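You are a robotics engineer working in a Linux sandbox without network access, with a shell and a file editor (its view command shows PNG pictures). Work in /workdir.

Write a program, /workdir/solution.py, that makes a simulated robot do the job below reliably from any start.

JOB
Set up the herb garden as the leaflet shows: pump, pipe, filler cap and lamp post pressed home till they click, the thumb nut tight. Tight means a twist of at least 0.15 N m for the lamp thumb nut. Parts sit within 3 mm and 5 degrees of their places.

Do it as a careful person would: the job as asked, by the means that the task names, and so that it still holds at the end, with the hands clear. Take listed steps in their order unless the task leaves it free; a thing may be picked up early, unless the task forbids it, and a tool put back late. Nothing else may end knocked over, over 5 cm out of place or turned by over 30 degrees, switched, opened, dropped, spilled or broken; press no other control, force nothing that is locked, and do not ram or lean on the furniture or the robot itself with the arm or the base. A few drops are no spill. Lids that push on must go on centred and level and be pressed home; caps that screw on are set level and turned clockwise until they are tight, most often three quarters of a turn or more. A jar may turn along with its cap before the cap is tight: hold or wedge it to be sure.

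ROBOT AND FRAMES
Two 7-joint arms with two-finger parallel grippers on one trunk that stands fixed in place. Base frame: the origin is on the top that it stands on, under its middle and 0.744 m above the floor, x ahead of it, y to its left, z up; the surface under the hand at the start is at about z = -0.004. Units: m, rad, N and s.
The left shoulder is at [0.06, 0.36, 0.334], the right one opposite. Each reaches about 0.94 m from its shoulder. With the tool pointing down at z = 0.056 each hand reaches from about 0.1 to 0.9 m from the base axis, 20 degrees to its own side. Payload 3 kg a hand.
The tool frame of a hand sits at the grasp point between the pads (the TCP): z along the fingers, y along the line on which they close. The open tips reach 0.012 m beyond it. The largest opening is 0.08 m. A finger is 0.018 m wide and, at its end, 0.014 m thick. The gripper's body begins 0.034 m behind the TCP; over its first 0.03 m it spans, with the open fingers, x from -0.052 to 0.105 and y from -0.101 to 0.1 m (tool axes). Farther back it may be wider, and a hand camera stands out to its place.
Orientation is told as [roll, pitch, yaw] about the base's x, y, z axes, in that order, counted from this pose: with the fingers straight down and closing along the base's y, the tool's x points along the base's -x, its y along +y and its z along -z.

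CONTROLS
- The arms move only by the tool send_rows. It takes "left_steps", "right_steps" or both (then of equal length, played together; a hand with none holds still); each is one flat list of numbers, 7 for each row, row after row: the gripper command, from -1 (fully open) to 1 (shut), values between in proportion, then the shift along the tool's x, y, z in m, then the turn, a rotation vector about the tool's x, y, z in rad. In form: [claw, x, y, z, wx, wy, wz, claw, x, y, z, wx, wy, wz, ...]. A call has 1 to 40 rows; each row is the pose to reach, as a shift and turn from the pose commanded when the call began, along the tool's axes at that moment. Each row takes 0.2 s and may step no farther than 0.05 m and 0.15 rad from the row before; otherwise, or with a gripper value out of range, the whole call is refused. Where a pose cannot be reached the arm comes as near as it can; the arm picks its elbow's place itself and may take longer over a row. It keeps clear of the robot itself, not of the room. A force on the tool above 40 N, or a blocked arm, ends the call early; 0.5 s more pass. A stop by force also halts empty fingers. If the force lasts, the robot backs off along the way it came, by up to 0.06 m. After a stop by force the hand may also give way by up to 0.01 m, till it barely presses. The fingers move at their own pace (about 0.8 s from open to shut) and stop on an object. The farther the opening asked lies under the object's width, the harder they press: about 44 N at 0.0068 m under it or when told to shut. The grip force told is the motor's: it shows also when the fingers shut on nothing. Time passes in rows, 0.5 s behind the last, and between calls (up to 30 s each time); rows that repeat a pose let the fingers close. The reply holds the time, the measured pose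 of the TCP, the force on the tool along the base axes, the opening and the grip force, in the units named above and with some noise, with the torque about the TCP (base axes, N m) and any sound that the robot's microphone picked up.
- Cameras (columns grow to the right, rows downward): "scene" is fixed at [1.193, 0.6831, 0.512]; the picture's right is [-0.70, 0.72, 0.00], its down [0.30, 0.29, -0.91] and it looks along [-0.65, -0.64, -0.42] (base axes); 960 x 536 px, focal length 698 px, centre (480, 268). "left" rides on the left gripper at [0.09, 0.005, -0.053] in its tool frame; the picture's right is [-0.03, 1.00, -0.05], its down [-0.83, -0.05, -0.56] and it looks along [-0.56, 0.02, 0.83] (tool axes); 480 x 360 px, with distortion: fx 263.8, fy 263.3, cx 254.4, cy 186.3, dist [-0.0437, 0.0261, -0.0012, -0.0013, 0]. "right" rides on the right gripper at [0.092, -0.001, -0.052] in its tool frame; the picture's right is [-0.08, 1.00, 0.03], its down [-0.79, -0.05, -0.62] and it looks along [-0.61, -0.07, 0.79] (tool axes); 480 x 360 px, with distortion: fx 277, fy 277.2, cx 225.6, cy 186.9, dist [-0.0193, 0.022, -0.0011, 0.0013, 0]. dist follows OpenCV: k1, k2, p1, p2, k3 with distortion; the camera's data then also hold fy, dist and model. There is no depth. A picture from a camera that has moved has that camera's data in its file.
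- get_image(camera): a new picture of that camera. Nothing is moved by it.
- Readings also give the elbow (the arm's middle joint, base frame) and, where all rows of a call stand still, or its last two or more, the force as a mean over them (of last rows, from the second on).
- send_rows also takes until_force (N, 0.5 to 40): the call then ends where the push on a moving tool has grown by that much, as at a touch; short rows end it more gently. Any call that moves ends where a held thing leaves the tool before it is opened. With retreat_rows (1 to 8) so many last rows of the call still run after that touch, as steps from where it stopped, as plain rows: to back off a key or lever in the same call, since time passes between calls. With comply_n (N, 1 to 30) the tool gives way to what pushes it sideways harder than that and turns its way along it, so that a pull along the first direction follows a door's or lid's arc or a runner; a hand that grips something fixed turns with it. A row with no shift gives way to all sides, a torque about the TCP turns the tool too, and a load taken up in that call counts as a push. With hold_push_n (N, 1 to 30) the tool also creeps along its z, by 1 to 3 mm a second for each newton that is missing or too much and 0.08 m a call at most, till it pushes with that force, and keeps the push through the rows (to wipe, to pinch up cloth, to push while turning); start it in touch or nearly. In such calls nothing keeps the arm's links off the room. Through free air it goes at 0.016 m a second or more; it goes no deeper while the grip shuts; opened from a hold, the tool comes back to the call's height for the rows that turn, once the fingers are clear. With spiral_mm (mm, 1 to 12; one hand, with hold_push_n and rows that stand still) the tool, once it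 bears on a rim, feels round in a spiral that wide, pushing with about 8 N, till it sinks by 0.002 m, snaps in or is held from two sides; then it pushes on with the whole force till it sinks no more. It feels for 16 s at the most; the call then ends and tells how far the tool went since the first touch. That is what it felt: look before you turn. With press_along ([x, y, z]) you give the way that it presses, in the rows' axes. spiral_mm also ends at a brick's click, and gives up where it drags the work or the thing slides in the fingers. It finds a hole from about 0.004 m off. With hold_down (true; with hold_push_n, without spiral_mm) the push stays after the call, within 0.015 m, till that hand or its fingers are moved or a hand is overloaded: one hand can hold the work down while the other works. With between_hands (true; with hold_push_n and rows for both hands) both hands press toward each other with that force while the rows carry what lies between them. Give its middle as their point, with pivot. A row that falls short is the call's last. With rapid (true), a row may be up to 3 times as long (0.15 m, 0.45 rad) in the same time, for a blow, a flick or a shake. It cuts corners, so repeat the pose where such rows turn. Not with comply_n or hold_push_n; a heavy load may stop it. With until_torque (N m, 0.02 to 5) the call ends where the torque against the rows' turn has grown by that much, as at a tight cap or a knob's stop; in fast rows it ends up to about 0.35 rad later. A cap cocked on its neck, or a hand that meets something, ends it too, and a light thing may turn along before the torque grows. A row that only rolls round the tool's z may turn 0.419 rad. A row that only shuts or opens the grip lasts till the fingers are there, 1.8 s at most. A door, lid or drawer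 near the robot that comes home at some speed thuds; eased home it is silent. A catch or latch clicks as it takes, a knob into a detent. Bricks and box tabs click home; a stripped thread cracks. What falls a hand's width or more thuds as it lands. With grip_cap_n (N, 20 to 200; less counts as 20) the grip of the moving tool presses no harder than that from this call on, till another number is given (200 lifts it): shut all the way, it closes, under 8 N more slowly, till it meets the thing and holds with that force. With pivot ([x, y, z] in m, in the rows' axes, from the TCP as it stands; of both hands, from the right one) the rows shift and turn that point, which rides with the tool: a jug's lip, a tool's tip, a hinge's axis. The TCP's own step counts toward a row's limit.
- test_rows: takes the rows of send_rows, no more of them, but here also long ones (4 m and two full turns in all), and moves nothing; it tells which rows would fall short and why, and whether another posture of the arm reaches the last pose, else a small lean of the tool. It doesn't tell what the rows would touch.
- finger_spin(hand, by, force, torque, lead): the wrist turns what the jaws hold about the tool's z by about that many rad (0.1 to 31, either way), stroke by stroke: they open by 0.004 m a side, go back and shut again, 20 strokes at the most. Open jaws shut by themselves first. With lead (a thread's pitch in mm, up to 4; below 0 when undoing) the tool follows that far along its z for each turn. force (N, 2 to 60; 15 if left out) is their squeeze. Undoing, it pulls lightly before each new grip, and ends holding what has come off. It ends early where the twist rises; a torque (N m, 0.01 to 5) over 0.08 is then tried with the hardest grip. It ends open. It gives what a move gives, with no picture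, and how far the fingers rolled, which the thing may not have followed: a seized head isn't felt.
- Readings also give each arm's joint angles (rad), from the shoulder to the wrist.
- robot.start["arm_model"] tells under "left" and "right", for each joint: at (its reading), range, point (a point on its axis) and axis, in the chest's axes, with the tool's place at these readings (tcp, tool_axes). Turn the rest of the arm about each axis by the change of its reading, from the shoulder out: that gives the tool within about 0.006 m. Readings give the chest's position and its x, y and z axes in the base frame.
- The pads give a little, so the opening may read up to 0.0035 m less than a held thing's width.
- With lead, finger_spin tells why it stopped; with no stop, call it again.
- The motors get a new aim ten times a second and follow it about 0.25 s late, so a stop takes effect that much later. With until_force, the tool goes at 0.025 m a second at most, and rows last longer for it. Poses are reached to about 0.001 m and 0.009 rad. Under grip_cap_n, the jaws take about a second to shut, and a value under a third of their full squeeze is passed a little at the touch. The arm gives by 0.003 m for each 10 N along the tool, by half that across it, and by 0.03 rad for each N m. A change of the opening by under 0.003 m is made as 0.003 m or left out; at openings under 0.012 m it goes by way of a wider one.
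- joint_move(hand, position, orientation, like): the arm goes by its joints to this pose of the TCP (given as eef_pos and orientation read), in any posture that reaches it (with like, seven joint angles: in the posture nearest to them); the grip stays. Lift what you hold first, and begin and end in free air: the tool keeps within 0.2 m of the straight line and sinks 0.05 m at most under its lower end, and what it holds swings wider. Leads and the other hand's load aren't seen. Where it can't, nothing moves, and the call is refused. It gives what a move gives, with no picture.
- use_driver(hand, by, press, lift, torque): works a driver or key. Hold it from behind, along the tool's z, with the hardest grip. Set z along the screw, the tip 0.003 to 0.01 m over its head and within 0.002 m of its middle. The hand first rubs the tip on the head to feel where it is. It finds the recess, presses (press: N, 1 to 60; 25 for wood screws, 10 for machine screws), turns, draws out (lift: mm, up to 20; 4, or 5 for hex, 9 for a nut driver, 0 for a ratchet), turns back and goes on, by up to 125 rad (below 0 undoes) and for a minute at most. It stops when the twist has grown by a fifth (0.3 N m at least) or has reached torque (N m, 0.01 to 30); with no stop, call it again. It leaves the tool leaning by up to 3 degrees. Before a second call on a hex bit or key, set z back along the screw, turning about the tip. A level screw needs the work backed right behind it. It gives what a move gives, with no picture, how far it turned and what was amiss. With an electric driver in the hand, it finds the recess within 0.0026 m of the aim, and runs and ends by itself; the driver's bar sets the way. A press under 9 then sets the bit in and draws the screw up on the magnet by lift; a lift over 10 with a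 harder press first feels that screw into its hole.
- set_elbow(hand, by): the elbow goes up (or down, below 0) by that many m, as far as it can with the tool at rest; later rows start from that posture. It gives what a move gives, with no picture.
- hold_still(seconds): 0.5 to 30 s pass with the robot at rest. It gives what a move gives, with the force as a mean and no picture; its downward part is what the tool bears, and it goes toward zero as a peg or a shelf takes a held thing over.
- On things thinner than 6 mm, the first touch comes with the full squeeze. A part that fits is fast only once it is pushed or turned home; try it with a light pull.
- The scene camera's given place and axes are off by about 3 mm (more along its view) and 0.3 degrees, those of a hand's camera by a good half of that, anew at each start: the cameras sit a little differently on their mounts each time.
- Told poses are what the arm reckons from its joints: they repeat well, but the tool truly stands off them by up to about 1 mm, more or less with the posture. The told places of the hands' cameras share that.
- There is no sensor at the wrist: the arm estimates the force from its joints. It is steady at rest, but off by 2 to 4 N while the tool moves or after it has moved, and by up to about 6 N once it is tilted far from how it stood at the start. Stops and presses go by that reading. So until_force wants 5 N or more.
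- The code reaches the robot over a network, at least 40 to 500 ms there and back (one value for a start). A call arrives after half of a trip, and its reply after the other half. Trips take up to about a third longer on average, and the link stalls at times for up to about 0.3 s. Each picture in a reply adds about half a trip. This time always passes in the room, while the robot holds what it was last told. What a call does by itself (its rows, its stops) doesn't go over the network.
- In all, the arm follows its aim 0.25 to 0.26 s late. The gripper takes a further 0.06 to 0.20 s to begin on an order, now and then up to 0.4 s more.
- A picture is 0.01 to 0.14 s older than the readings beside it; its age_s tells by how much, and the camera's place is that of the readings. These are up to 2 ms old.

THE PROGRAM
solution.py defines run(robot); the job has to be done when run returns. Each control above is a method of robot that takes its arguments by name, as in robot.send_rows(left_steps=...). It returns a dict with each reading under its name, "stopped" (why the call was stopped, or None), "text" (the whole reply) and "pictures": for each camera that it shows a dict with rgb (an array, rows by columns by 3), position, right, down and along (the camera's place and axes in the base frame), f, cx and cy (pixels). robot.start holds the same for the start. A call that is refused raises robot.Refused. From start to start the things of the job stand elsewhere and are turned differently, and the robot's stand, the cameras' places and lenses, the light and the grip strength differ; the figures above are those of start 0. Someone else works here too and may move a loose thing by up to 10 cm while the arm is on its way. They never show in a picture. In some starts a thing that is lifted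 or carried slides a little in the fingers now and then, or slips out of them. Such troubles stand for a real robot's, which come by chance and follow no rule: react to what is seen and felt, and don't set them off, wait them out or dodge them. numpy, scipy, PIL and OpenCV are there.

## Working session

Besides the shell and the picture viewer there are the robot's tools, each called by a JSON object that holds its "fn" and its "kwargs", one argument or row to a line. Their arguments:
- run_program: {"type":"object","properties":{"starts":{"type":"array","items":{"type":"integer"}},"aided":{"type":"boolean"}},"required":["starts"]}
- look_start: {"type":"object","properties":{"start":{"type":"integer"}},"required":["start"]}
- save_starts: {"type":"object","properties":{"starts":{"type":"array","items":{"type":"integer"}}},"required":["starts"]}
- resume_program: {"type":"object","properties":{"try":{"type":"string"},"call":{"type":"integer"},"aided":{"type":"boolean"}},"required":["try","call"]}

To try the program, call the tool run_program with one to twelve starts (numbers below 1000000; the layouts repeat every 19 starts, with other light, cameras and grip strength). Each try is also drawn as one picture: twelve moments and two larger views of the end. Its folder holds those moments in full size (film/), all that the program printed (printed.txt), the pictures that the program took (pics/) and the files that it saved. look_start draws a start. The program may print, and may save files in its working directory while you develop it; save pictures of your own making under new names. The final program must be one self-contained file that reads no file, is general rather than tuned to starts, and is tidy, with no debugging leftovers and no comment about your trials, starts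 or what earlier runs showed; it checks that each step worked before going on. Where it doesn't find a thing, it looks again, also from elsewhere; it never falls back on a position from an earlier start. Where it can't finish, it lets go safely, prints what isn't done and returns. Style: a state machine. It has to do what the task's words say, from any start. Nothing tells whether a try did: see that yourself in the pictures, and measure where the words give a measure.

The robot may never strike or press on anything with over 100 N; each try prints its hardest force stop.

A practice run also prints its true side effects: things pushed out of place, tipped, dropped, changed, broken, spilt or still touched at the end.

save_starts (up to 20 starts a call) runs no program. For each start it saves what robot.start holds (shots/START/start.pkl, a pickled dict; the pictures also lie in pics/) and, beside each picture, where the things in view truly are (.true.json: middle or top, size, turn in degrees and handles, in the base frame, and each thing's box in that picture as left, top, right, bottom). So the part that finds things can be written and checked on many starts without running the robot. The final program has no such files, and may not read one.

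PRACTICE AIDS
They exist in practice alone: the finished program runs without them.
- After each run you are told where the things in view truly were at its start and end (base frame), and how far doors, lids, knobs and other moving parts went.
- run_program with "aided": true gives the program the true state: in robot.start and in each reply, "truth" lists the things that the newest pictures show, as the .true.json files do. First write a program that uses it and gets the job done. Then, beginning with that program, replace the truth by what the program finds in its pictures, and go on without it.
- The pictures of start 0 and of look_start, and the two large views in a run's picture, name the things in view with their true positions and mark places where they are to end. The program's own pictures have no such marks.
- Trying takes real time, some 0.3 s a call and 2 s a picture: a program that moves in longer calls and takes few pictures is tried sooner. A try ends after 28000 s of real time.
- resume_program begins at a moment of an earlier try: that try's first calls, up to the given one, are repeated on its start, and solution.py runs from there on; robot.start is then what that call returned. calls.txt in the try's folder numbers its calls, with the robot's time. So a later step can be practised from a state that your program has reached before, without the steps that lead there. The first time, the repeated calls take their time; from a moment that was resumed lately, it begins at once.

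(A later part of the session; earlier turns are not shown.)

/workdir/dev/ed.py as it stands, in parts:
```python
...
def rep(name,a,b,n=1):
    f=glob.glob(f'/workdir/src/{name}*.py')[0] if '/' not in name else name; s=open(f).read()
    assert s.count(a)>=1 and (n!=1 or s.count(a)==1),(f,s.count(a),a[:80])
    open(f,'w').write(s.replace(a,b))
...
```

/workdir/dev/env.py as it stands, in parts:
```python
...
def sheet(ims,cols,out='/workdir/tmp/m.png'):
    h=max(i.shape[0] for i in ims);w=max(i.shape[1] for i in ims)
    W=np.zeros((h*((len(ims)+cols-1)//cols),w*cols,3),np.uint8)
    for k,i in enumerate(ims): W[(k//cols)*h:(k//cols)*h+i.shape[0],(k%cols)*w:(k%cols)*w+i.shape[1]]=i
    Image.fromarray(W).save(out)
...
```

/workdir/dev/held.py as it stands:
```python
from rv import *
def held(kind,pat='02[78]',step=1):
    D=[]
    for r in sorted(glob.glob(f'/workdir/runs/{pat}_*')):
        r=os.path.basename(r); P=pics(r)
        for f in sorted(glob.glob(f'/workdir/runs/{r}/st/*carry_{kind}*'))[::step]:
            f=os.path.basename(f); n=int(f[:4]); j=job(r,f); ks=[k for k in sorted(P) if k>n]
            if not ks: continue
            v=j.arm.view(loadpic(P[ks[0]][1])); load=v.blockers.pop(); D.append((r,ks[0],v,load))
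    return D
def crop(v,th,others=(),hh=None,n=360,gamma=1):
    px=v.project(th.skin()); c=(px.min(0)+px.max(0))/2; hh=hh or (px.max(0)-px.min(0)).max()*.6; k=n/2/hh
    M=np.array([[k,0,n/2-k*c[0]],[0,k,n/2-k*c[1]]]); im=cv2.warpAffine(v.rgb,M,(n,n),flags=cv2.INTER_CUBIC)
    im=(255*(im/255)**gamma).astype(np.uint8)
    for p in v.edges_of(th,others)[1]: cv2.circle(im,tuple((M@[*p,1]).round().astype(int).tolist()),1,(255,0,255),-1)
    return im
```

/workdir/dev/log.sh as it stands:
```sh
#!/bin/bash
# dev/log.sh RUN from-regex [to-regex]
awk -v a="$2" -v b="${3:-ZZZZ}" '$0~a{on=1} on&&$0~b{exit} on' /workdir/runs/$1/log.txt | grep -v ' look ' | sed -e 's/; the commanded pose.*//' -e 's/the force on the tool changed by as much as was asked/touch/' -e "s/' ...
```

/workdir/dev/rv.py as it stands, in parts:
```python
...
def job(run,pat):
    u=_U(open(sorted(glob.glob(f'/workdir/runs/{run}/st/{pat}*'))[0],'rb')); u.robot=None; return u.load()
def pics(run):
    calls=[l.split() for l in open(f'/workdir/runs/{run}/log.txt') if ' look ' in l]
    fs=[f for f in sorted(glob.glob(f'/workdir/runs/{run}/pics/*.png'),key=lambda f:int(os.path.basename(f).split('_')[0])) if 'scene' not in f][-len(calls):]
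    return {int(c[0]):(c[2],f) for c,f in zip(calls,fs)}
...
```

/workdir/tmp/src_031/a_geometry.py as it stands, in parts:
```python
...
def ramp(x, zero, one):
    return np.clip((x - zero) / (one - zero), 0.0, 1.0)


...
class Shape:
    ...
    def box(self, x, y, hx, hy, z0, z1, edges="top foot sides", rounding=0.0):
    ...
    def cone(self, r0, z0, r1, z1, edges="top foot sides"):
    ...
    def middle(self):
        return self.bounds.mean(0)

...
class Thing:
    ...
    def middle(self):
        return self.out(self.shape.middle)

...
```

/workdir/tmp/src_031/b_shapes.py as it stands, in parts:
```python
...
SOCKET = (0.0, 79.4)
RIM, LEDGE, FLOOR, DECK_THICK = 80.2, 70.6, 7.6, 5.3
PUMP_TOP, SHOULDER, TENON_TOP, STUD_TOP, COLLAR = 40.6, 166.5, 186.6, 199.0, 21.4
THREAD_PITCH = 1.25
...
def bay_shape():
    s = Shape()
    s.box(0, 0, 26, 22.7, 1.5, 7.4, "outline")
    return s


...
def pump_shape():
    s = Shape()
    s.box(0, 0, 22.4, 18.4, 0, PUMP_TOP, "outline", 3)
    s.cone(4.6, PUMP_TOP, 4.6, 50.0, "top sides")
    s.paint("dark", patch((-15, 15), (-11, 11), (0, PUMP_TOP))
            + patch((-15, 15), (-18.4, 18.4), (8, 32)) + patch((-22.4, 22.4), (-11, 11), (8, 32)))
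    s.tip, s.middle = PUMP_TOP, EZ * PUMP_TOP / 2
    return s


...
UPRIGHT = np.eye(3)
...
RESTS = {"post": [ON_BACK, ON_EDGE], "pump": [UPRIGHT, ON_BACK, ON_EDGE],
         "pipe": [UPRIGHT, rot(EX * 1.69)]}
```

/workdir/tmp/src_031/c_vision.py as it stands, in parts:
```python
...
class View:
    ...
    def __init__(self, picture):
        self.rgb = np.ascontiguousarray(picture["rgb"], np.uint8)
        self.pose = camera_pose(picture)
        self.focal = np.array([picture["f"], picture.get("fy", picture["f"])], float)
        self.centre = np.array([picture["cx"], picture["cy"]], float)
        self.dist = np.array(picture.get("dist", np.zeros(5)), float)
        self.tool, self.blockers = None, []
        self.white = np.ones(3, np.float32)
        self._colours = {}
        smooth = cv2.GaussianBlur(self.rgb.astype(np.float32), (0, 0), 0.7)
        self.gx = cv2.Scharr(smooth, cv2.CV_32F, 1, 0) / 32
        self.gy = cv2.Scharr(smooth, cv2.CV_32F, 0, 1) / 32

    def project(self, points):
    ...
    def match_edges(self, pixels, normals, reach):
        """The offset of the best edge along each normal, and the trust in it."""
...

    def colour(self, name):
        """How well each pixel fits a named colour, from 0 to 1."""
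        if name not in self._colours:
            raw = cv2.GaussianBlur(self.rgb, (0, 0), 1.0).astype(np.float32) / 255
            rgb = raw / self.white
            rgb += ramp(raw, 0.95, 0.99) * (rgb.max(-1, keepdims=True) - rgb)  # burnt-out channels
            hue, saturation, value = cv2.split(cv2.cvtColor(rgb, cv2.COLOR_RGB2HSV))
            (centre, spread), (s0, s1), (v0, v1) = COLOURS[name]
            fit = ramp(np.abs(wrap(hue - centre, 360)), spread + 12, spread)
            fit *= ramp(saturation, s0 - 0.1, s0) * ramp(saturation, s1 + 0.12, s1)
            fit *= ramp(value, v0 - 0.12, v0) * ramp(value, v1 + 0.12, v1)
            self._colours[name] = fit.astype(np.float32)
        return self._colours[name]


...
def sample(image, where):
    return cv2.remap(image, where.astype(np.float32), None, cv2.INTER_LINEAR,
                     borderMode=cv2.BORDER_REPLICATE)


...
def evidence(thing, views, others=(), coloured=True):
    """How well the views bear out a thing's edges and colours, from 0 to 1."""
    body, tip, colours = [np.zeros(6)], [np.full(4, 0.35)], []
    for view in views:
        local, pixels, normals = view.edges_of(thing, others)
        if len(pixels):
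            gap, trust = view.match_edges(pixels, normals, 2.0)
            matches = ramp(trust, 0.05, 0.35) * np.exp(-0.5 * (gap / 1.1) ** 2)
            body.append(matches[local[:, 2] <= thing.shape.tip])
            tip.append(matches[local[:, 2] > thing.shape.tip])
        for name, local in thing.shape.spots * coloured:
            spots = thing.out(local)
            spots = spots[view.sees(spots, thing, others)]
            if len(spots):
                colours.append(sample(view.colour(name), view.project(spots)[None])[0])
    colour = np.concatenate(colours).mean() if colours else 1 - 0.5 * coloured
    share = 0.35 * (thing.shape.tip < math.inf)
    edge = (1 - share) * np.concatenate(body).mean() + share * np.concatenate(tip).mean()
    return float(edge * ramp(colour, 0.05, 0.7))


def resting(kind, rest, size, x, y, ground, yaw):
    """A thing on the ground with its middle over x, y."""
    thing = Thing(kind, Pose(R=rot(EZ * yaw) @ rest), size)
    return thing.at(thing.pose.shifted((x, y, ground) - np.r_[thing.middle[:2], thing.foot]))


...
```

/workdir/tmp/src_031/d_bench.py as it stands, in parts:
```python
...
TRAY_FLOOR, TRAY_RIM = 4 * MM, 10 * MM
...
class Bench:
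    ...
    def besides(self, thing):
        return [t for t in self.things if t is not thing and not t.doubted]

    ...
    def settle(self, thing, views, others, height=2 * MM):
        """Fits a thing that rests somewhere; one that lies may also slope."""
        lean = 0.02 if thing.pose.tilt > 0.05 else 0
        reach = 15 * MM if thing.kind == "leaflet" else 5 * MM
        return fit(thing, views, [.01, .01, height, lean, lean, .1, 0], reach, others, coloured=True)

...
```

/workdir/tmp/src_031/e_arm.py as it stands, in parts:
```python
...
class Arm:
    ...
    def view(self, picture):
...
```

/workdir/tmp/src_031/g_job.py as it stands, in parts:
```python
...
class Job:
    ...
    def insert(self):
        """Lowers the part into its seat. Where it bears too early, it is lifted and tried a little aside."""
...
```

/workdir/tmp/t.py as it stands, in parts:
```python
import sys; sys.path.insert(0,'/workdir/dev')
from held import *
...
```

View /workdir/tmp/m.png

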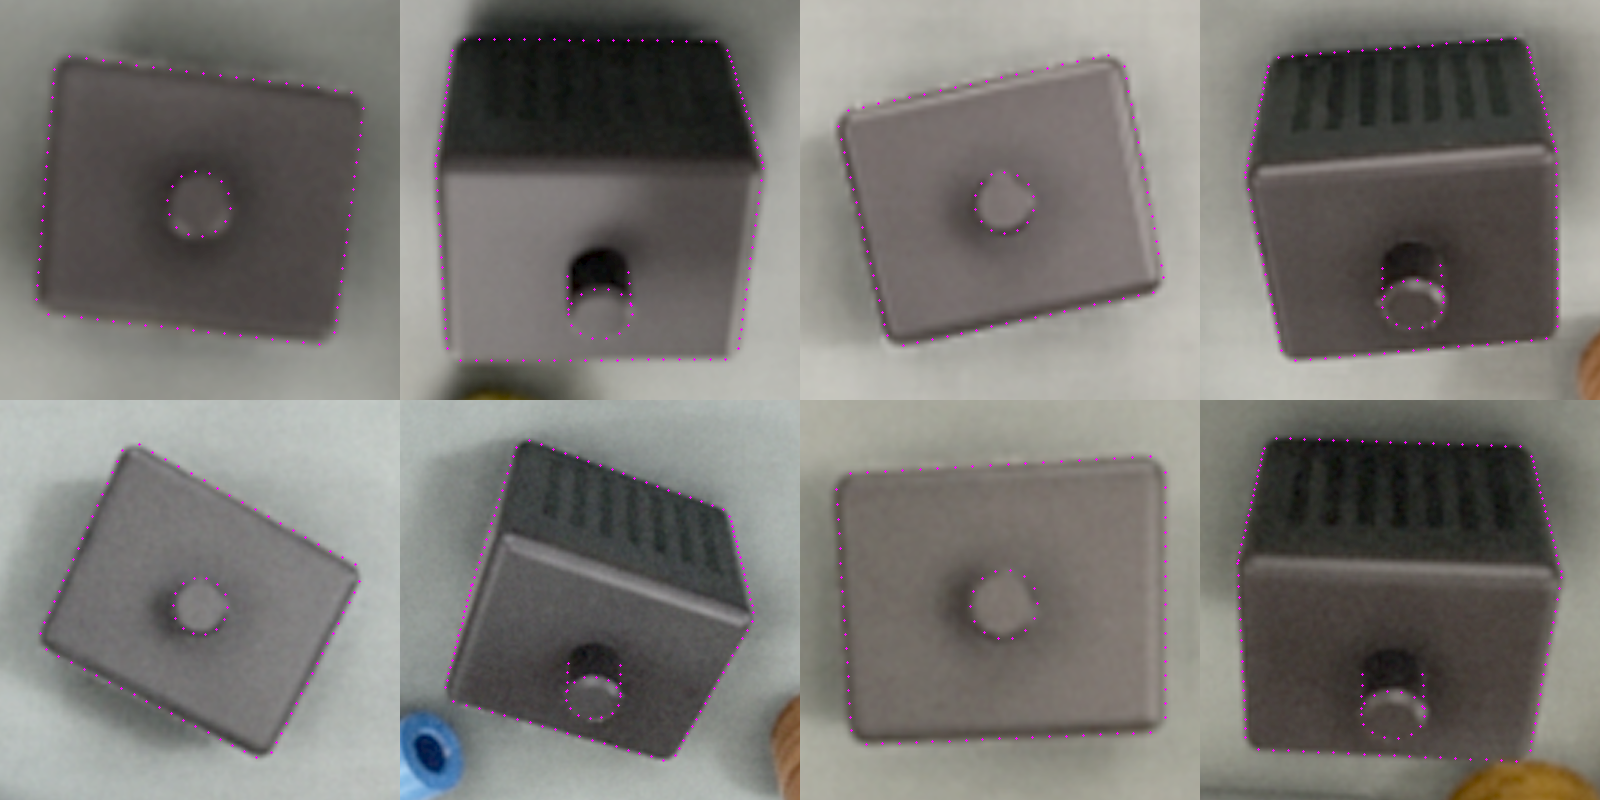

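```bash
cd /workdir && cat dev/ed.py && cat > tmp/p.py <<'E'
import sys; sys.path.insert(0,'/workdir/dev')
from ed import *
rep('b','80.2, 70.6, 7.6, 5.3','80.2, 70.6, 8.8, 5.3')
rep('b','= 40.6, 166.5','= 39.6, 166.5')
rep('b','s.box(0, 0, 26, 22.7, 1.5, 7.4, "outline")','s.box(0, 0, 26, 22.7, 0.3, 6.2, "outline")')
rep('b','s.box(0, 0, 22.4, 18.4, 0, PUMP_TOP, "outline", 3)','s.box(0, 0, 22.1, 18.1, 0, PUMP_TOP, "outline", 2.6)')
rep('b','s.cone(4.6, PUMP_TOP, 4.6, 50.0, "top sides")','s.cone(4.2, PUMP_TOP, 4.2, 49.2, "top sides")')
rep('c','''            gap, trust = view.match_edges(pixels, normals, 2.0)
            matches = ramp(trust, 0.05, 0.35) * np.exp(-0.5 * (gap / 1.1) ** 2)
            body.append(matches[local[:, 2] <= thing.shape.tip])
            tip.append(matches[local[:, 2] > thing.shape.tip])
''','''            gap, trust = view.match_edges(pixels, normals, 2.0)
            at_tip = local[:, 2] > thing.shape.tip
            matches = ramp(trust, 0.05, 0.35) * np.exp(-0.5 * (gap / np.where(at_tip, 2.5, 1.1)) ** 2)
            body.append(matches[~at_tip])
            tip.append(matches[at_tip])
''')
rep('c','share = 0.35 * (thing.shape.tip','share = 0.45 * (thing.shape.tip')
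E
dev/py tmp/p.py; cat > dev/rests.py <<'E'
import sys; sys.path.insert(0,'/workdir/dev')
from held import *
ims=[]
kind=sys.argv[1]
for r in sorted(glob.glob(f'/workdir/runs/{sys.argv[2]}_*')):
  r=os.path.basename(r); P=pics(r)
  for f in sorted(glob.glob(f'/workdir/runs/{r}/st/*approach_{kind}*')):
    f=os.path.basename(f); j=job(r,f); n=min(k for k in P if k>int(f[:4])); b=j.bench; th=j.part
    if th.kind!=kind: continue
    v=view(r,n,j,60); o=b.besides(th); th=b.settle(th,[v],o,.0003)
    x,y=th.middle[:2]; level=th.pose.R[:,0 if abs(th.pose.R[2,2])>.7 else 2]; yaws=math.atan2(level[1],level[0])+np.arange(4)*math.pi/2
    H=[(i,k,b.settle(resting(kind,rest,b.size,x,y,th.foot,yaw),[v],o)) for i,rest in enumerate(RESTS[kind]) for k,yaw in enumerate(yaws if kind=='pump' else yaws[1::2]) if not (rest is UPRIGHT and k>(kind=='pump'))]
    H.sort(key=lambda h:-h[2].score)
    print(r[4:],n,f'was {th.score:.2f}',*[f'| r{i}y{k} {h.score:.2f} f{(h.foot-b.table)*1e3:.0f}' for i,k,h in H[:3]])
    ims.append(crop(v,H[0][2],o,None,225,.7))
sheet(ims,8)
E
dev/py dev/rests.py pump 031
```

```text
import glob
def rep(name,a,b,n=1):
    f=glob.glob(f'/workdir/src/{name}*.py')[0] if '/' not in name else name; s=open(f).read()
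    assert s.count(a)>=1 and (n!=1 or s.count(a)==1),(f,s.count(a),a[:80])
    open(f,'w').write(s.replace(a,b))
def between(name,a,b,new):
    f=glob.glob(f'/workdir/src/{name}*.py')[0] if '/' not in name else name; s=open(f).read()
    i=s.index(a); j=s.index(b,i+1) if b else len(s)
    open(f,'w').write(s[:i]+new+s[j:])
start21 27 was 0.71 | r0y0 0.75 f7 | r2y3 0.45 f4 | r2y1 0.43 f4
start22 27 was 0.76 | r0y0 0.81 f4 | r2y1 0.48 f1 | r2y3 0.42 f0
start24 27 was 0.74 | r0y0 0.76 f5 | r2y3 0.47 f2 | r1y0 0.42 f4
start52 26 was 0.50 | r1y1 0.57 f1 | r2y0 0.44 f5 | r2y1 0.44 f1
start52 30 was 0.45 | r1y2 0.56 f2 | r2y1 0.47 f6 | r2y3 0.44 f7
start52 66 was 0.43 | r1y2 0.61 f-1 | r0y0 0.46 f2 | r0y1 0.44 f1
start52 70 was 0.61 | r1y1 0.61 f-2 | r2y1 0.49 f-3 | r2y0 0.47 f-2
start54 26 was 0.58 | r1y1 0.58 f3 | r2y1 0.50 f2 | r0y1 0.49 f1
start54 41 was 0.39 | r1y1 0.52 f-3 | r2y0 0.50 f5 | r2y2 0.49 f5
start54 46 was 0.46 | r1y0 0.50 f-2 | r2y1 0.50 f5 | r2y3 0.50 f5
start54 81 was 0.36 | r1y0 0.54 f-3 | r1y2 0.49 f-3 | r2y0 0.46 f-2
start54 85 was 0.46 | r0y0 0.53 f3 | r1y2 0.52 f-2 | r2y1 0.50 f6
start54 124 was 0.50 | r2y1 0.53 f5 | r1y2 0.52 f-2 | r0y0 0.51 f3
start54 160 was 0.38 | r1y2 0.55 f-4 | r1y0 0.52 f-4 | r2y1 0.49 f4
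start56 26 was 0.51 | r2y2 0.57 f4 | r2y0 0.51 f4 | r1y1 0.50 f2
start56 30 was 0.49 | r2y1 0.55 f3 | r1y0 0.50 f1 | r2y3 0.43 f3
start56 66 was 0.66 | r2y2 0.61 f4 | r2y1 0.55 f3 | r2y0 0.55 f4
start56 70 was 0.51 | r2y1 0.53 f4 | r1y0 0.50 f1 | r2y3 0.45 f4
start56 107 was 0.47 | r2y1 0.59 f2 | r1y0 0.55 f-4 | r2y3 0.48 f2
start56 143 was 0.55 | r2y1 0.60 f3 | r2y0 0.59 f1 | r1y0 0.58 f-4
start61 27 was 0.70 | r0y0 0.70 f5 | r2y1 0.42 f2 | r2y3 0.38 f2
start67 26 was 0.56 | r1y1 0.61 f-1 | r2y2 0.52 f7 | r1y3 0.51 f-1
start67 30 was 0.37 | r1y0 0.60 f1 | r2y0 0.52 f4 | r2y3 0.51 f8
start67 34 was 0.47 | r1y2 0.53 f5 | r2y1 0.53 f8 | r2y3 0.51 f8
start67 71 was 0.33 | r1y2 0.55 f-0 | r2y2 0.53 f2 | r2y3 0.51 f7
start67 75 was 0.44 | r1y0 0.59 f0 | r2y0 0.57 f3 | r2y1 0.55 f8
start67 111 was 0.38 | r1y0 0.64 f-2 | r1y2 0.51 f-2 | r2y1 0.50 f6
start67 130 was 0.61 | r1y1 0.62 f-3 | r2y1 0.52 f-6 | r1y3 0.51 f-3
```

View /workdir/tmp/m.png

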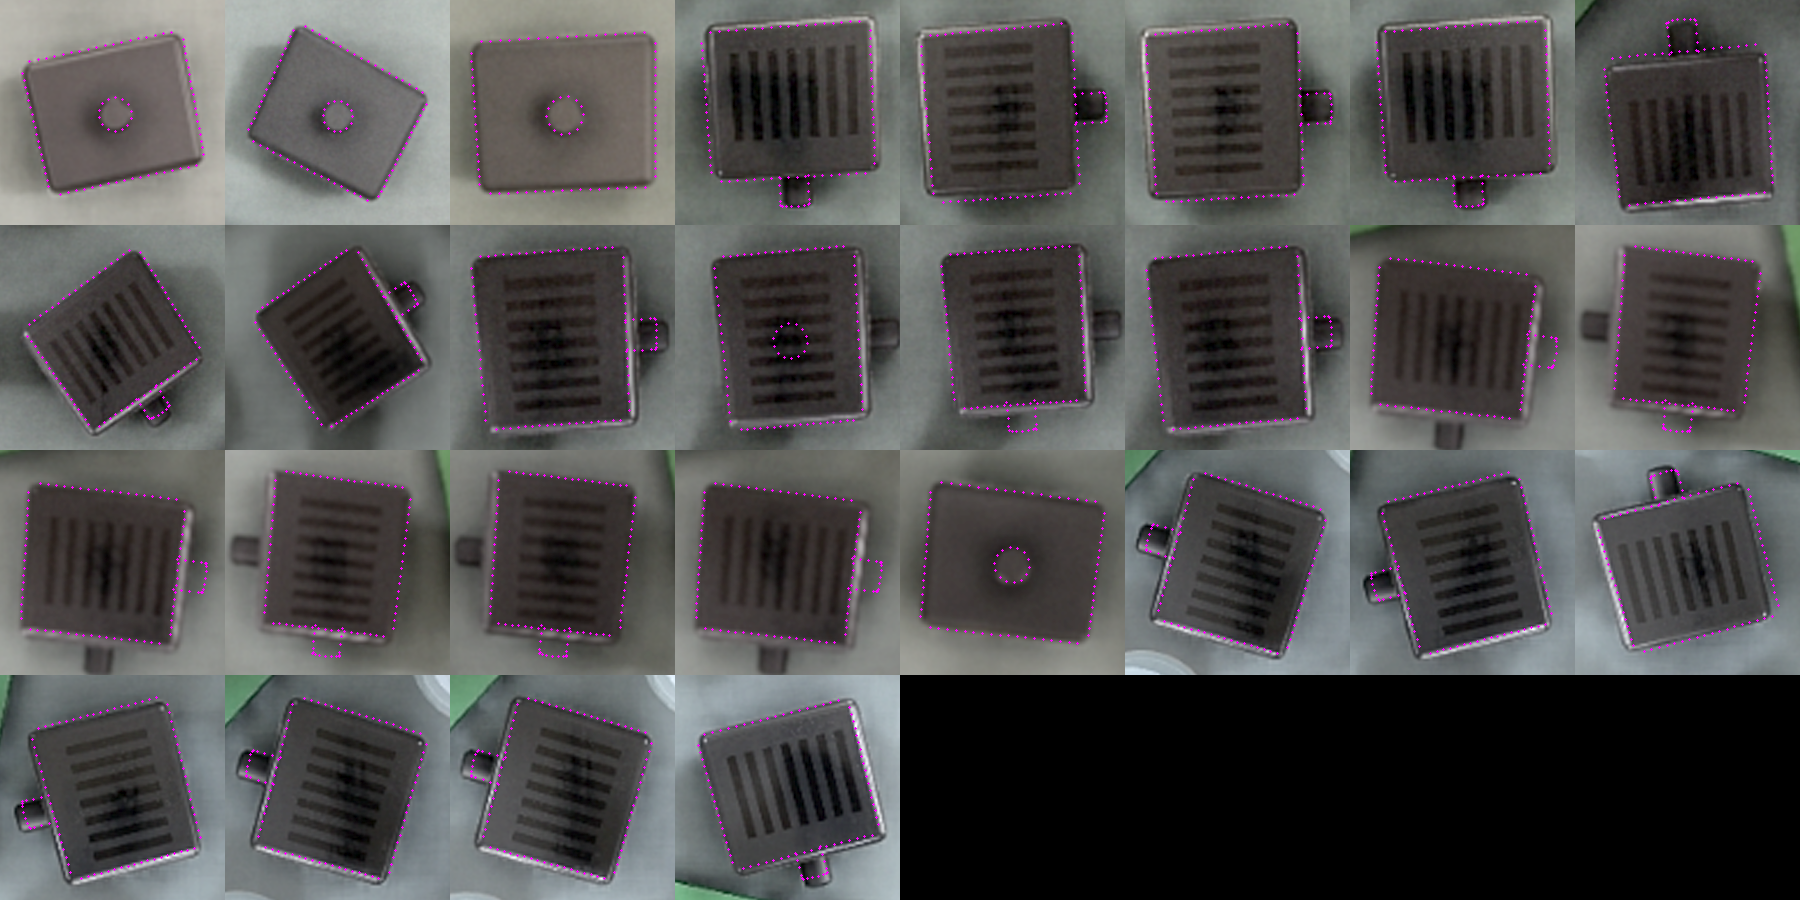

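```bash
cd /workdir && for s in 54 56 67; do dev/log.sh 031_start$s '^SURVEY pump' '^CHOOSE pipe' | grep -E 'choice|grip_cap|touch|size' | cut -c1-110 | uniq | head -16; echo; done
```

```text
    size 0.958 table -8.2 missing {} (1.5,0.3,-3.1) (0.3,0.6,0)
    choice right cost29.4 set_aside w42.9 open57 gc12.8 tool(517.9,-318.9,25.9) polar(0.09,0.46,0.03,0.01,-0.0
  32 t67 R n2 {grip_cap_n: 200} p(517.5,-319.0,25.9) F(-0,-2,1) w42.4 g40
  35 t77 R n17 {uf: 6} p(374.5,-276.9,25.9) F(-0,-2,0) w42.4 g40 >> stopped in row 17: touch
    choice left cost16.6 hand_over w35.2 open49 gc2.0 tool(373.9,-272.6,21.1) polar(-1.11,0.71,0.02,0.21,0.16,
  51 t108 L n9 {uf: 6} p(371.6,-274.2,30.6) F(-1,1,-0) w49.0 g0 >> stopped in row 9: touch
    size 0.958 table -8.2 missing {gauge: 1} (1.5,0.3,-3.1) (0.3,0.6,0)
    choice right cost2.0 hand_over w35.2 open49 gc2.0 tool(370.3,-279.8,25.1) polar(0.25,0.32,0.03,0.17,-0.17,
  90 t157 R n9 {uf: 6} p(369.5,-280.6,29.1) F(-0,-2,3) w49.1 g0.8 >> stopped in row 9: touch
  92 t160 R n2 {grip_cap_n: 200} p(369.4,-280.8,30.0) F(1,-2,-0) w38.5 g40
  93 t161 R n2 {grip_cap_n: 200} p(369.4,-280.8,30.0) F(1,-2,-0) w38.5 g40
    size 0.958 table -8.2 missing {} (1.5,0.3,-3.1) (0.3,0.6,0)
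    choice right cost12.0 hand_over w35.2 open49 gc0.8 tool(370.2,-280.6,22.3) polar(0.25,0.32,0.02,-0.03,-0.0
  129 t206 R n9 {uf: 6} p(369.6,-280.7,29.3) F(-0,-2,2) w49.6 g0 >> stopped in row 9: touch
    size 0.958 table -8.2 missing {} (1.5,0.3,-3.1) (0.3,0.6,0)
    choice right cost16.7 hand_over w35.2 open49 gc2.0 tool(368.2,-278.6,13.8) polar(0.26,0.32,0.01,0.17,-0.17

    size 0.995 table -2.9 missing {} (1.6,2.8,-3.0) (-0.1,0.5,-0.8)
    choice right cost3.3 hand_over w36.6 open51 gc0.8 tool(663.3,-324.1,27.6) polar(0.06,0.60,0.03,-0.00,-0.02
  35 t68 R n9 {uf: 6} p(662.7,-323.3,35.8) F(-1,1,2) w51.0 g0.1 >> stopped in row 9: touch
    size 0.995 table -2.9 missing {} (1.6,2.8,-3.0) (-0.1,0.5,-0.8)
    choice right cost14.8 hand_over w36.6 open51 gc0.8 tool(663.7,-322.3,27.8) polar(0.06,0.60,0.03,-0.00,-0.0
  75 t125 R n9 {uf: 6} p(663.8,-322.1,36.1) F(-2,1,4) w51.0 g0.2 >> stopped in row 9: touch
    size 0.995 table -2.9 missing {} (1.6,2.8,-3.0) (-0.1,0.5,-0.8)
    choice right cost23.0 hand_over w36.6 open51 gc2.7 tool(664.1,-321.0,29.5) polar(0.06,0.61,0.03,-0.06,-0.2
  112 t170 R n9 {uf: 6} p(662.0,-320.9,37.1) F(-0,-1,2) w51.0 g0 >> stopped in row 9: touch
    size 0.995 table -2.9 missing {} (1.6,2.8,-3.0) (-0.1,0.5,-0.8)
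    choice right cost25.9 set_aside w49.8 open64 gc7.5 tool(656.6,-318.9,27.8) polar(0.07,0.60,0.03,-0.01,-0.0
  149 t214 R n2 {grip_cap_n: 200} p(656.9,-318.8,27.8) F(-0,-1,2) w44.5 g36

    size 1.042 table -3.3 missing {} (0.2,-1.1,1.8) (3.2,0.4,-0.7)
    choice right cost43.0 set_aside w52.1 open59 gc13.3 tool(619.5,-291.5,32.9) polar(0.12,0.56,0.03,0.22,0.13
  40 t83 R n2 {grip_cap_n: 200} p(619.7,-291.7,32.9) F(1,-1,1) w46.9 g42
    size 1.042 table -3.3 missing {} (0.2,-1.1,1.8) (3.2,0.4,-0.7)
    choice right cost4.6 hand_over w38.3 open45 gc0.8 tool(616.9,-298.6,29.9) polar(0.11,0.56,0.03,-0.03,0.03,
  80 t137 R n9 {uf: 6} p(617.4,-298.8,37.3) F(-1,1,1) w45.8 g0 >> stopped in row 9: touch
    size 1.042 table -3.3 missing {} (0.2,-1.1,1.8) (3.2,0.4,-0.7)
    choice right cost17.8 set_aside w49.2 open63 gc2.0 tool(684.6,-264.2,32.7) polar(0.15,0.63,0.03,0.03,-0.25
  121 t200 R n2 {grip_cap_n: 20} p(684.4,-265.0,34.8) F(0,1,0) w47.7 g20
  124 t210 R n17 {uf: 6} p(468.4,216.6,35.2) F(-0,-3,0) w47.7 g20 >> stopped in row 17: touch
    choice right cost8.3 hand_over w46.7 open61 gc4.0 tool(619.6,-292.4,22.0) polar(0.12,0.56,0.02,0.43,0.28,-
  136 t229 R n2 {grip_cap_n: 200} p(619.5,-292.6,21.9) F(2,0,0) w46.9 g42
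  137 t230 R n2 {grip_cap_n: 200} p(619.5,-292.6,21.9) F(2,0,0) w46.9 g42
  146 t248 L n8 {uf: 6} p(520.8,15.6,365.3) F(2,1,-0) w26.0 g0 >> stopped in row 8: touch (hand on the other a
  147 t249 L n2 {grip_cap_n: 200} p(520.5,15.7,365.2) F(0,1,-1) w8.6 g42
  157 t267 L n7 {uf: 6} p(436.8,-106.5,66.2) F(1,-2,0) w8.6 g42 >> stopped in row 5: touch
```

```bash
cd /workdir && cp tmp/src_031/b_shapes.py tmp/src_031/c_vision.py src/ && cat > tmp/p.py <<'E'
import sys; sys.path.insert(0,'/workdir/dev')
from ed import *
rep('b','s.box(0, 0, 22.4, 18.4, 0, PUMP_TOP, "outline", 3)','s.box(0, 0, 22.1, 18.1, 0.8, PUMP_TOP - 0.8, "outline", 2.6)')
rep('b','s.cone(4.6, PUMP_TOP, 4.6, 50.0, "top sides")','s.cone(4.3, PUMP_TOP, 4.3, 50.0, "top sides")')
rep('c','''            gap, trust = view.match_edges(pixels, normals, 2.0)
            matches = ramp(trust, 0.05, 0.35) * np.exp(-0.5 * (gap / 1.1) ** 2)
            body.append(matches[local[:, 2] <= thing.shape.tip])
            tip.append(matches[local[:, 2] > thing.shape.tip])
''','''            gap, trust = view.match_edges(pixels, normals, 2.0)
            at_tip = local[:, 2] > thing.shape.tip
            body.append((ramp(trust, 0.05, 0.35) * np.exp(-0.5 * (gap / 1.1) ** 2))[~at_tip])
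            tip.append(ramp(view.contrast(pixels, normals), 4, 18)[at_tip])
''')
rep('c','''    def colour(self, name):''','''    def contrast(self, pixels, normals):
        """How much the picture differs between the two sides of an edge."""
        one, other = sample(self.smooth, np.stack([pixels + 3 * normals, pixels - 3 * normals]))
        return np.abs(one - other).mean(-1)

    def colour(self, name):''')
rep('c','''        smooth = cv2.GaussianBlur(self.rgb.astype(np.float32), (0, 0), 0.7)
        self.gx = cv2.Scharr(smooth, cv2.CV_32F, 1, 0) / 32
        self.gy = cv2.Scharr(smooth, cv2.CV_32F, 0, 1) / 32
''','''        self.smooth = cv2.GaussianBlur(self.rgb.astype(np.float32), (0, 0), 0.7)
        self.gx = cv2.Scharr(self.smooth, cv2.CV_32F, 1, 0) / 32
        self.gy = cv2.Scharr(self.smooth, cv2.CV_32F, 0, 1) / 32
''')
E
dev/py tmp/p.py; dev/py dev/rests.py pump 031
```

```text
start21 27 was 0.79 | r0y0 0.83 f7 | r2y1 0.71 f5 | r2y3 0.59 f4
start22 27 was 0.79 | r0y0 0.85 f5 | r2y1 0.58 f1 | r2y3 0.55 f1
start24 27 was 0.80 | r0y0 0.84 f6 | r2y3 0.59 f2 | r2y1 0.48 f2
start52 26 was 0.68 | r1y1 0.70 f2 | r2y1 0.67 f-0 | r2y0 0.64 f3
start52 30 was 0.58 | r1y2 0.69 f3 | r2y1 0.60 f6 | r2y2 0.60 f2
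start52 66 was 0.55 | r1y2 0.73 f0 | r2y2 0.69 f-2 | r2y1 0.57 f2
start52 70 was 0.68 | r2y1 0.69 f-3 | r1y1 0.68 f-2 | r2y0 0.58 f-1
start54 26 was 0.67 | r1y1 0.68 f3 | r1y3 0.58 f3 | r0y1 0.57 f2
start54 41 was 0.56 | r2y1 0.72 f-0 | r1y1 0.66 f-2 | r2y0 0.63 f4
start54 46 was 0.52 | r1y0 0.71 f-1 | r2y3 0.66 f4 | r2y0 0.64 f1
start54 81 was 0.45 | r1y0 0.73 f-2 | r2y3 0.60 f2 | r1y2 0.58 f-2
start54 85 was 0.62 | r2y2 0.67 f1 | r1y2 0.64 f-1 | r2y1 0.62 f5
start54 124 was 0.60 | r2y2 0.65 f1 | r2y1 0.64 f5 | r1y2 0.63 f-1
start54 160 was 0.54 | r1y2 0.71 f-3 | r2y2 0.68 f-1 | r2y1 0.58 f2
start56 26 was 0.71 | r1y1 0.73 f1 | r2y2 0.70 f4 | r2y0 0.59 f5
start56 30 was 0.59 | r1y0 0.69 f1 | r2y1 0.63 f3 | r0y0 0.55 f0
start56 66 was 0.76 | r1y1 0.79 f2 | r2y2 0.76 f5 | r2y1 0.64 f3
start56 70 was 0.62 | r1y0 0.70 f1 | r2y1 0.68 f4 | r2y0 0.55 f2
start56 107 was 0.60 | r1y0 0.70 f-3 | r2y1 0.67 f2 | r2y0 0.57 f-2
start56 143 was 0.65 | r1y0 0.76 f-3 | r2y1 0.74 f3 | r2y0 0.63 f1
start61 27 was 0.75 | r0y0 0.76 f5 | r2y1 0.54 f3 | r2y3 0.52 f3
start67 26 was 0.71 | r1y1 0.70 f0 | r2y1 0.68 f1 | r2y2 0.60 f6
start67 30 was 0.50 | r1y0 0.67 f2 | r2y0 0.63 f4 | r2y1 0.59 f8
start67 34 was 0.57 | r1y2 0.67 f4 | r2y2 0.67 f4 | r0y0 0.66 f3
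start67 71 was 0.47 | r1y2 0.66 f2 | r2y2 0.62 f2 | r2y3 0.61 f7
start67 75 was 0.56 | r1y0 0.71 f2 | r2y1 0.65 f8 | r2y0 0.60 f4
start67 111 was 0.52 | r1y0 0.72 f-1 | r2y0 0.69 f-0 | r1y2 0.62 f-1
start67 130 was 0.67 | r2y1 0.74 f-5 | r1y1 0.70 f-3 | r0y1 0.61 f-6
```

View /workdir/tmp/m.png

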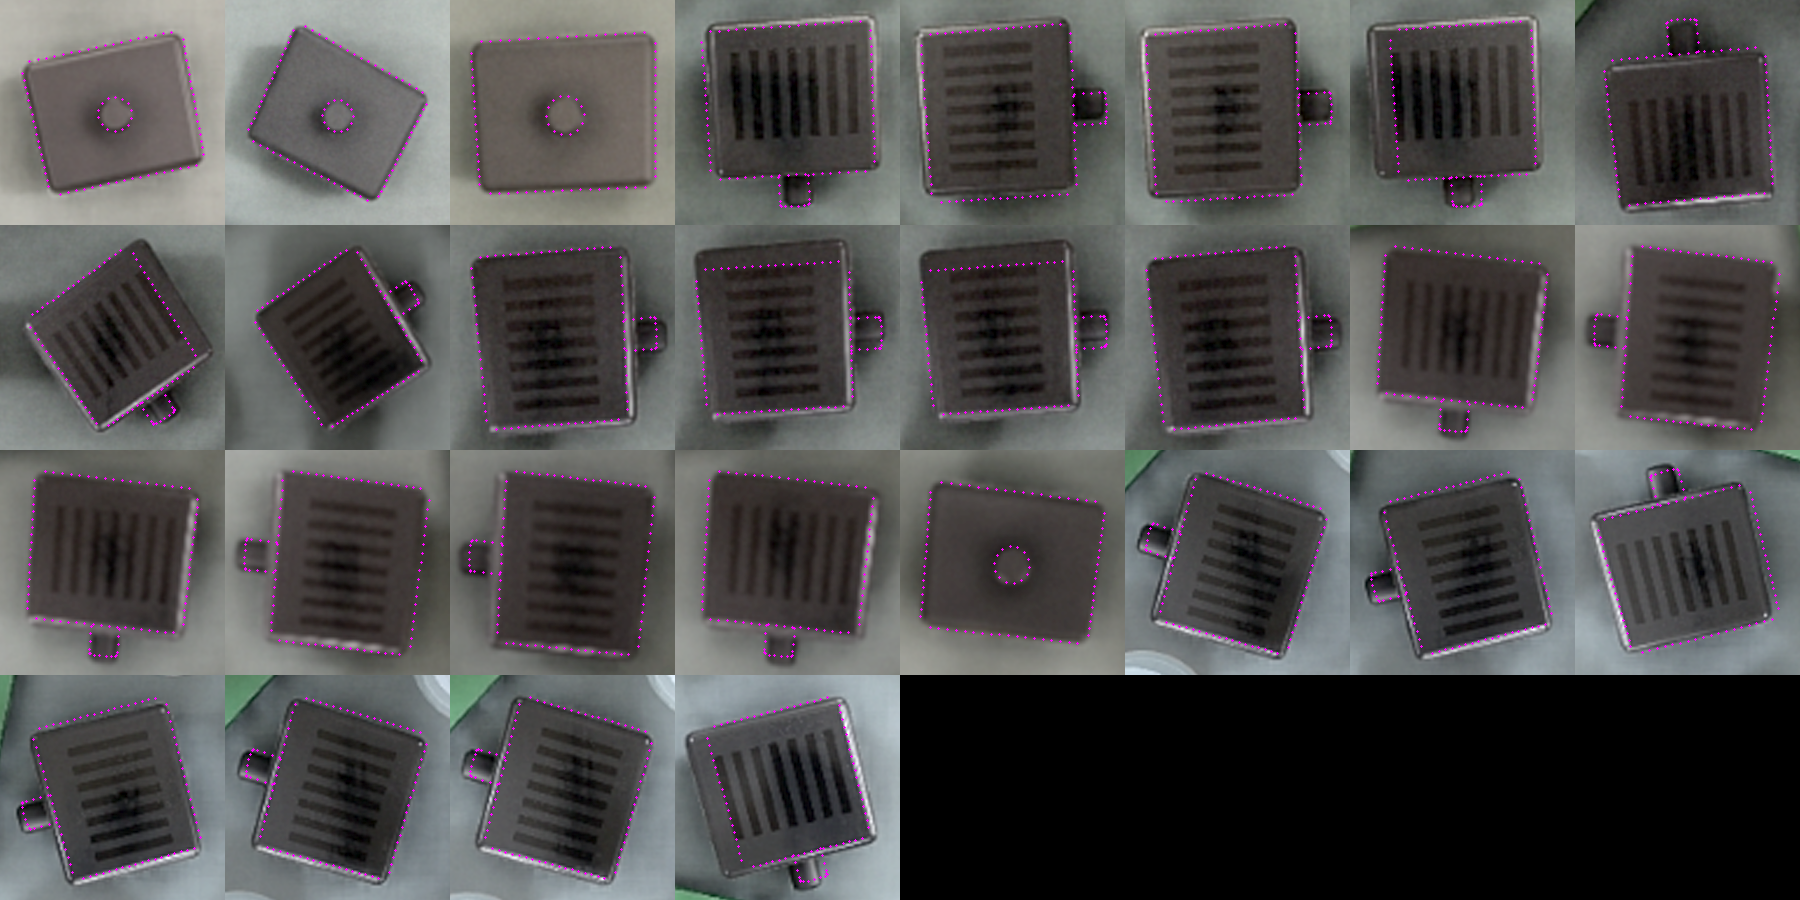

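```bash
cd /workdir && cat > dev/rests.py <<'E'
import sys; sys.path.insert(0,'/workdir/dev')
from held import *
ims=[]
kind=sys.argv[1]; mode=sys.argv[3]
for r in sorted(glob.glob(f'/workdir/runs/{sys.argv[2]}_*')):
  r=os.path.basename(r); P=pics(r); ST=sorted(os.listdir(f'/workdir/runs/{r}/st'))
  for f in sorted(glob.glob(f'/workdir/runs/{r}/st/*approach_{kind}*')):
    f=os.path.basename(f); j=job(r,f); end=min(int(s[:4]) for s in ST if int(s[:4])>int(f[:4])); ns=[k for k in sorted(P) if int(f[:4])<k<=end]; b=j.bench; th=j.part
    if th.kind!=kind or len(ns)<int(mode): continue
    V=[view(r,n,j,60) for n in ns[:int(mode)]]; o=b.besides(th); th=b.settle(th,V,o,.0003)
    x,y=th.middle[:2]; level=th.pose.R[:,0 if abs(th.pose.R[2,2])>.7 else 2]; yaws=math.atan2(level[1],level[0])+np.arange(4)*math.pi/2
    H=[(i,k,b.settle(resting(kind,rest,b.size,x,y,b.table+TRAY_FLOOR,yaw),V,o)) for i,rest in enumerate(RESTS[kind]) for k,yaw in enumerate(yaws if kind=='pump' else yaws[1::2]) if not (rest is UPRIGHT and k>(kind=='pump'))]
    H.sort(key=lambda h:-h[2].score)
    print(r[4:],ns,f'was {th.score:.2f}',*[f'| r{i}y{k} {h.score:.2f} f{(h.foot-b.table)*1e3:.0f}' for i,k,h in H[:3]])
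    ims+=[crop(v,H[0][2],o,None,225,.7) for v in V]
sheet(ims,8)
E
dev/py dev/rests.py pump 031 2
```

```text
start21 [27, 30] was 0.78 | r0y0 0.78 f5 | r2y3 0.60 f-0 | r1y0 0.60 f5
start22 [27, 30] was 0.61 | r0y0 0.73 f6 | r1y2 0.57 f4 | r2y3 0.53 f0
start24 [27, 30] was 0.81 | r0y0 0.81 f5 | r1y2 0.56 f6 | r2y3 0.50 f2
start52 [30, 33] was 0.45 | r1y2 0.73 f2 | r2y2 0.62 f-3 | r2y1 0.55 f-2
start52 [70, 73] was 0.54 | r1y1 0.68 f3 | r2y1 0.60 f1 | r0y1 0.55 f2
start54 [26, 29] was 0.67 | r1y1 0.66 f4 | r1y3 0.57 f4 | r0y1 0.57 f3
start54 [46, 49] was 0.48 | r1y0 0.70 f5 | r2y0 0.58 f3 | r2y3 0.57 f1
start54 [85, 88] was 0.54 | r1y2 0.70 f5 | r2y2 0.60 f1 | r0y0 0.58 f6
start54 [124, 127] was 0.53 | r1y2 0.74 f4 | r2y2 0.67 f2 | r1y0 0.53 f4
start54 [160, 163] was 0.38 | r1y2 0.73 f5 | r2y2 0.62 f2 | r1y0 0.56 f5
start56 [30, 33] was 0.52 | r1y0 0.71 f4 | r2y0 0.62 f2 | r2y1 0.52 f-0
start56 [70, 73] was 0.59 | r1y0 0.72 f3 | r2y0 0.62 f2 | r2y1 0.54 f-2
start56 [107, 110] was 0.54 | r1y0 0.79 f3 | r2y1 0.66 f2 | r2y3 0.58 f2
start56 [143, 146] was 0.55 | r1y0 0.80 f4 | r1y2 0.63 f4 | r0y0 0.61 f3
start61 [27, 30] was 0.68 | r0y0 0.72 f6 | r1y0 0.55 f5 | r2y3 0.54 f1
start67 [34, 37] was 0.44 | r1y2 0.64 f5 | r0y0 0.63 f2 | r1y0 0.57 f5
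start67 [75, 78] was 0.48 | r1y0 0.71 f6 | r2y0 0.71 f1 | r0y1 0.53 f-7
start67 [130, 133] was 0.56 | r1y1 0.68 f5 | r1y3 0.55 f5 | r2y2 0.52 f4
```

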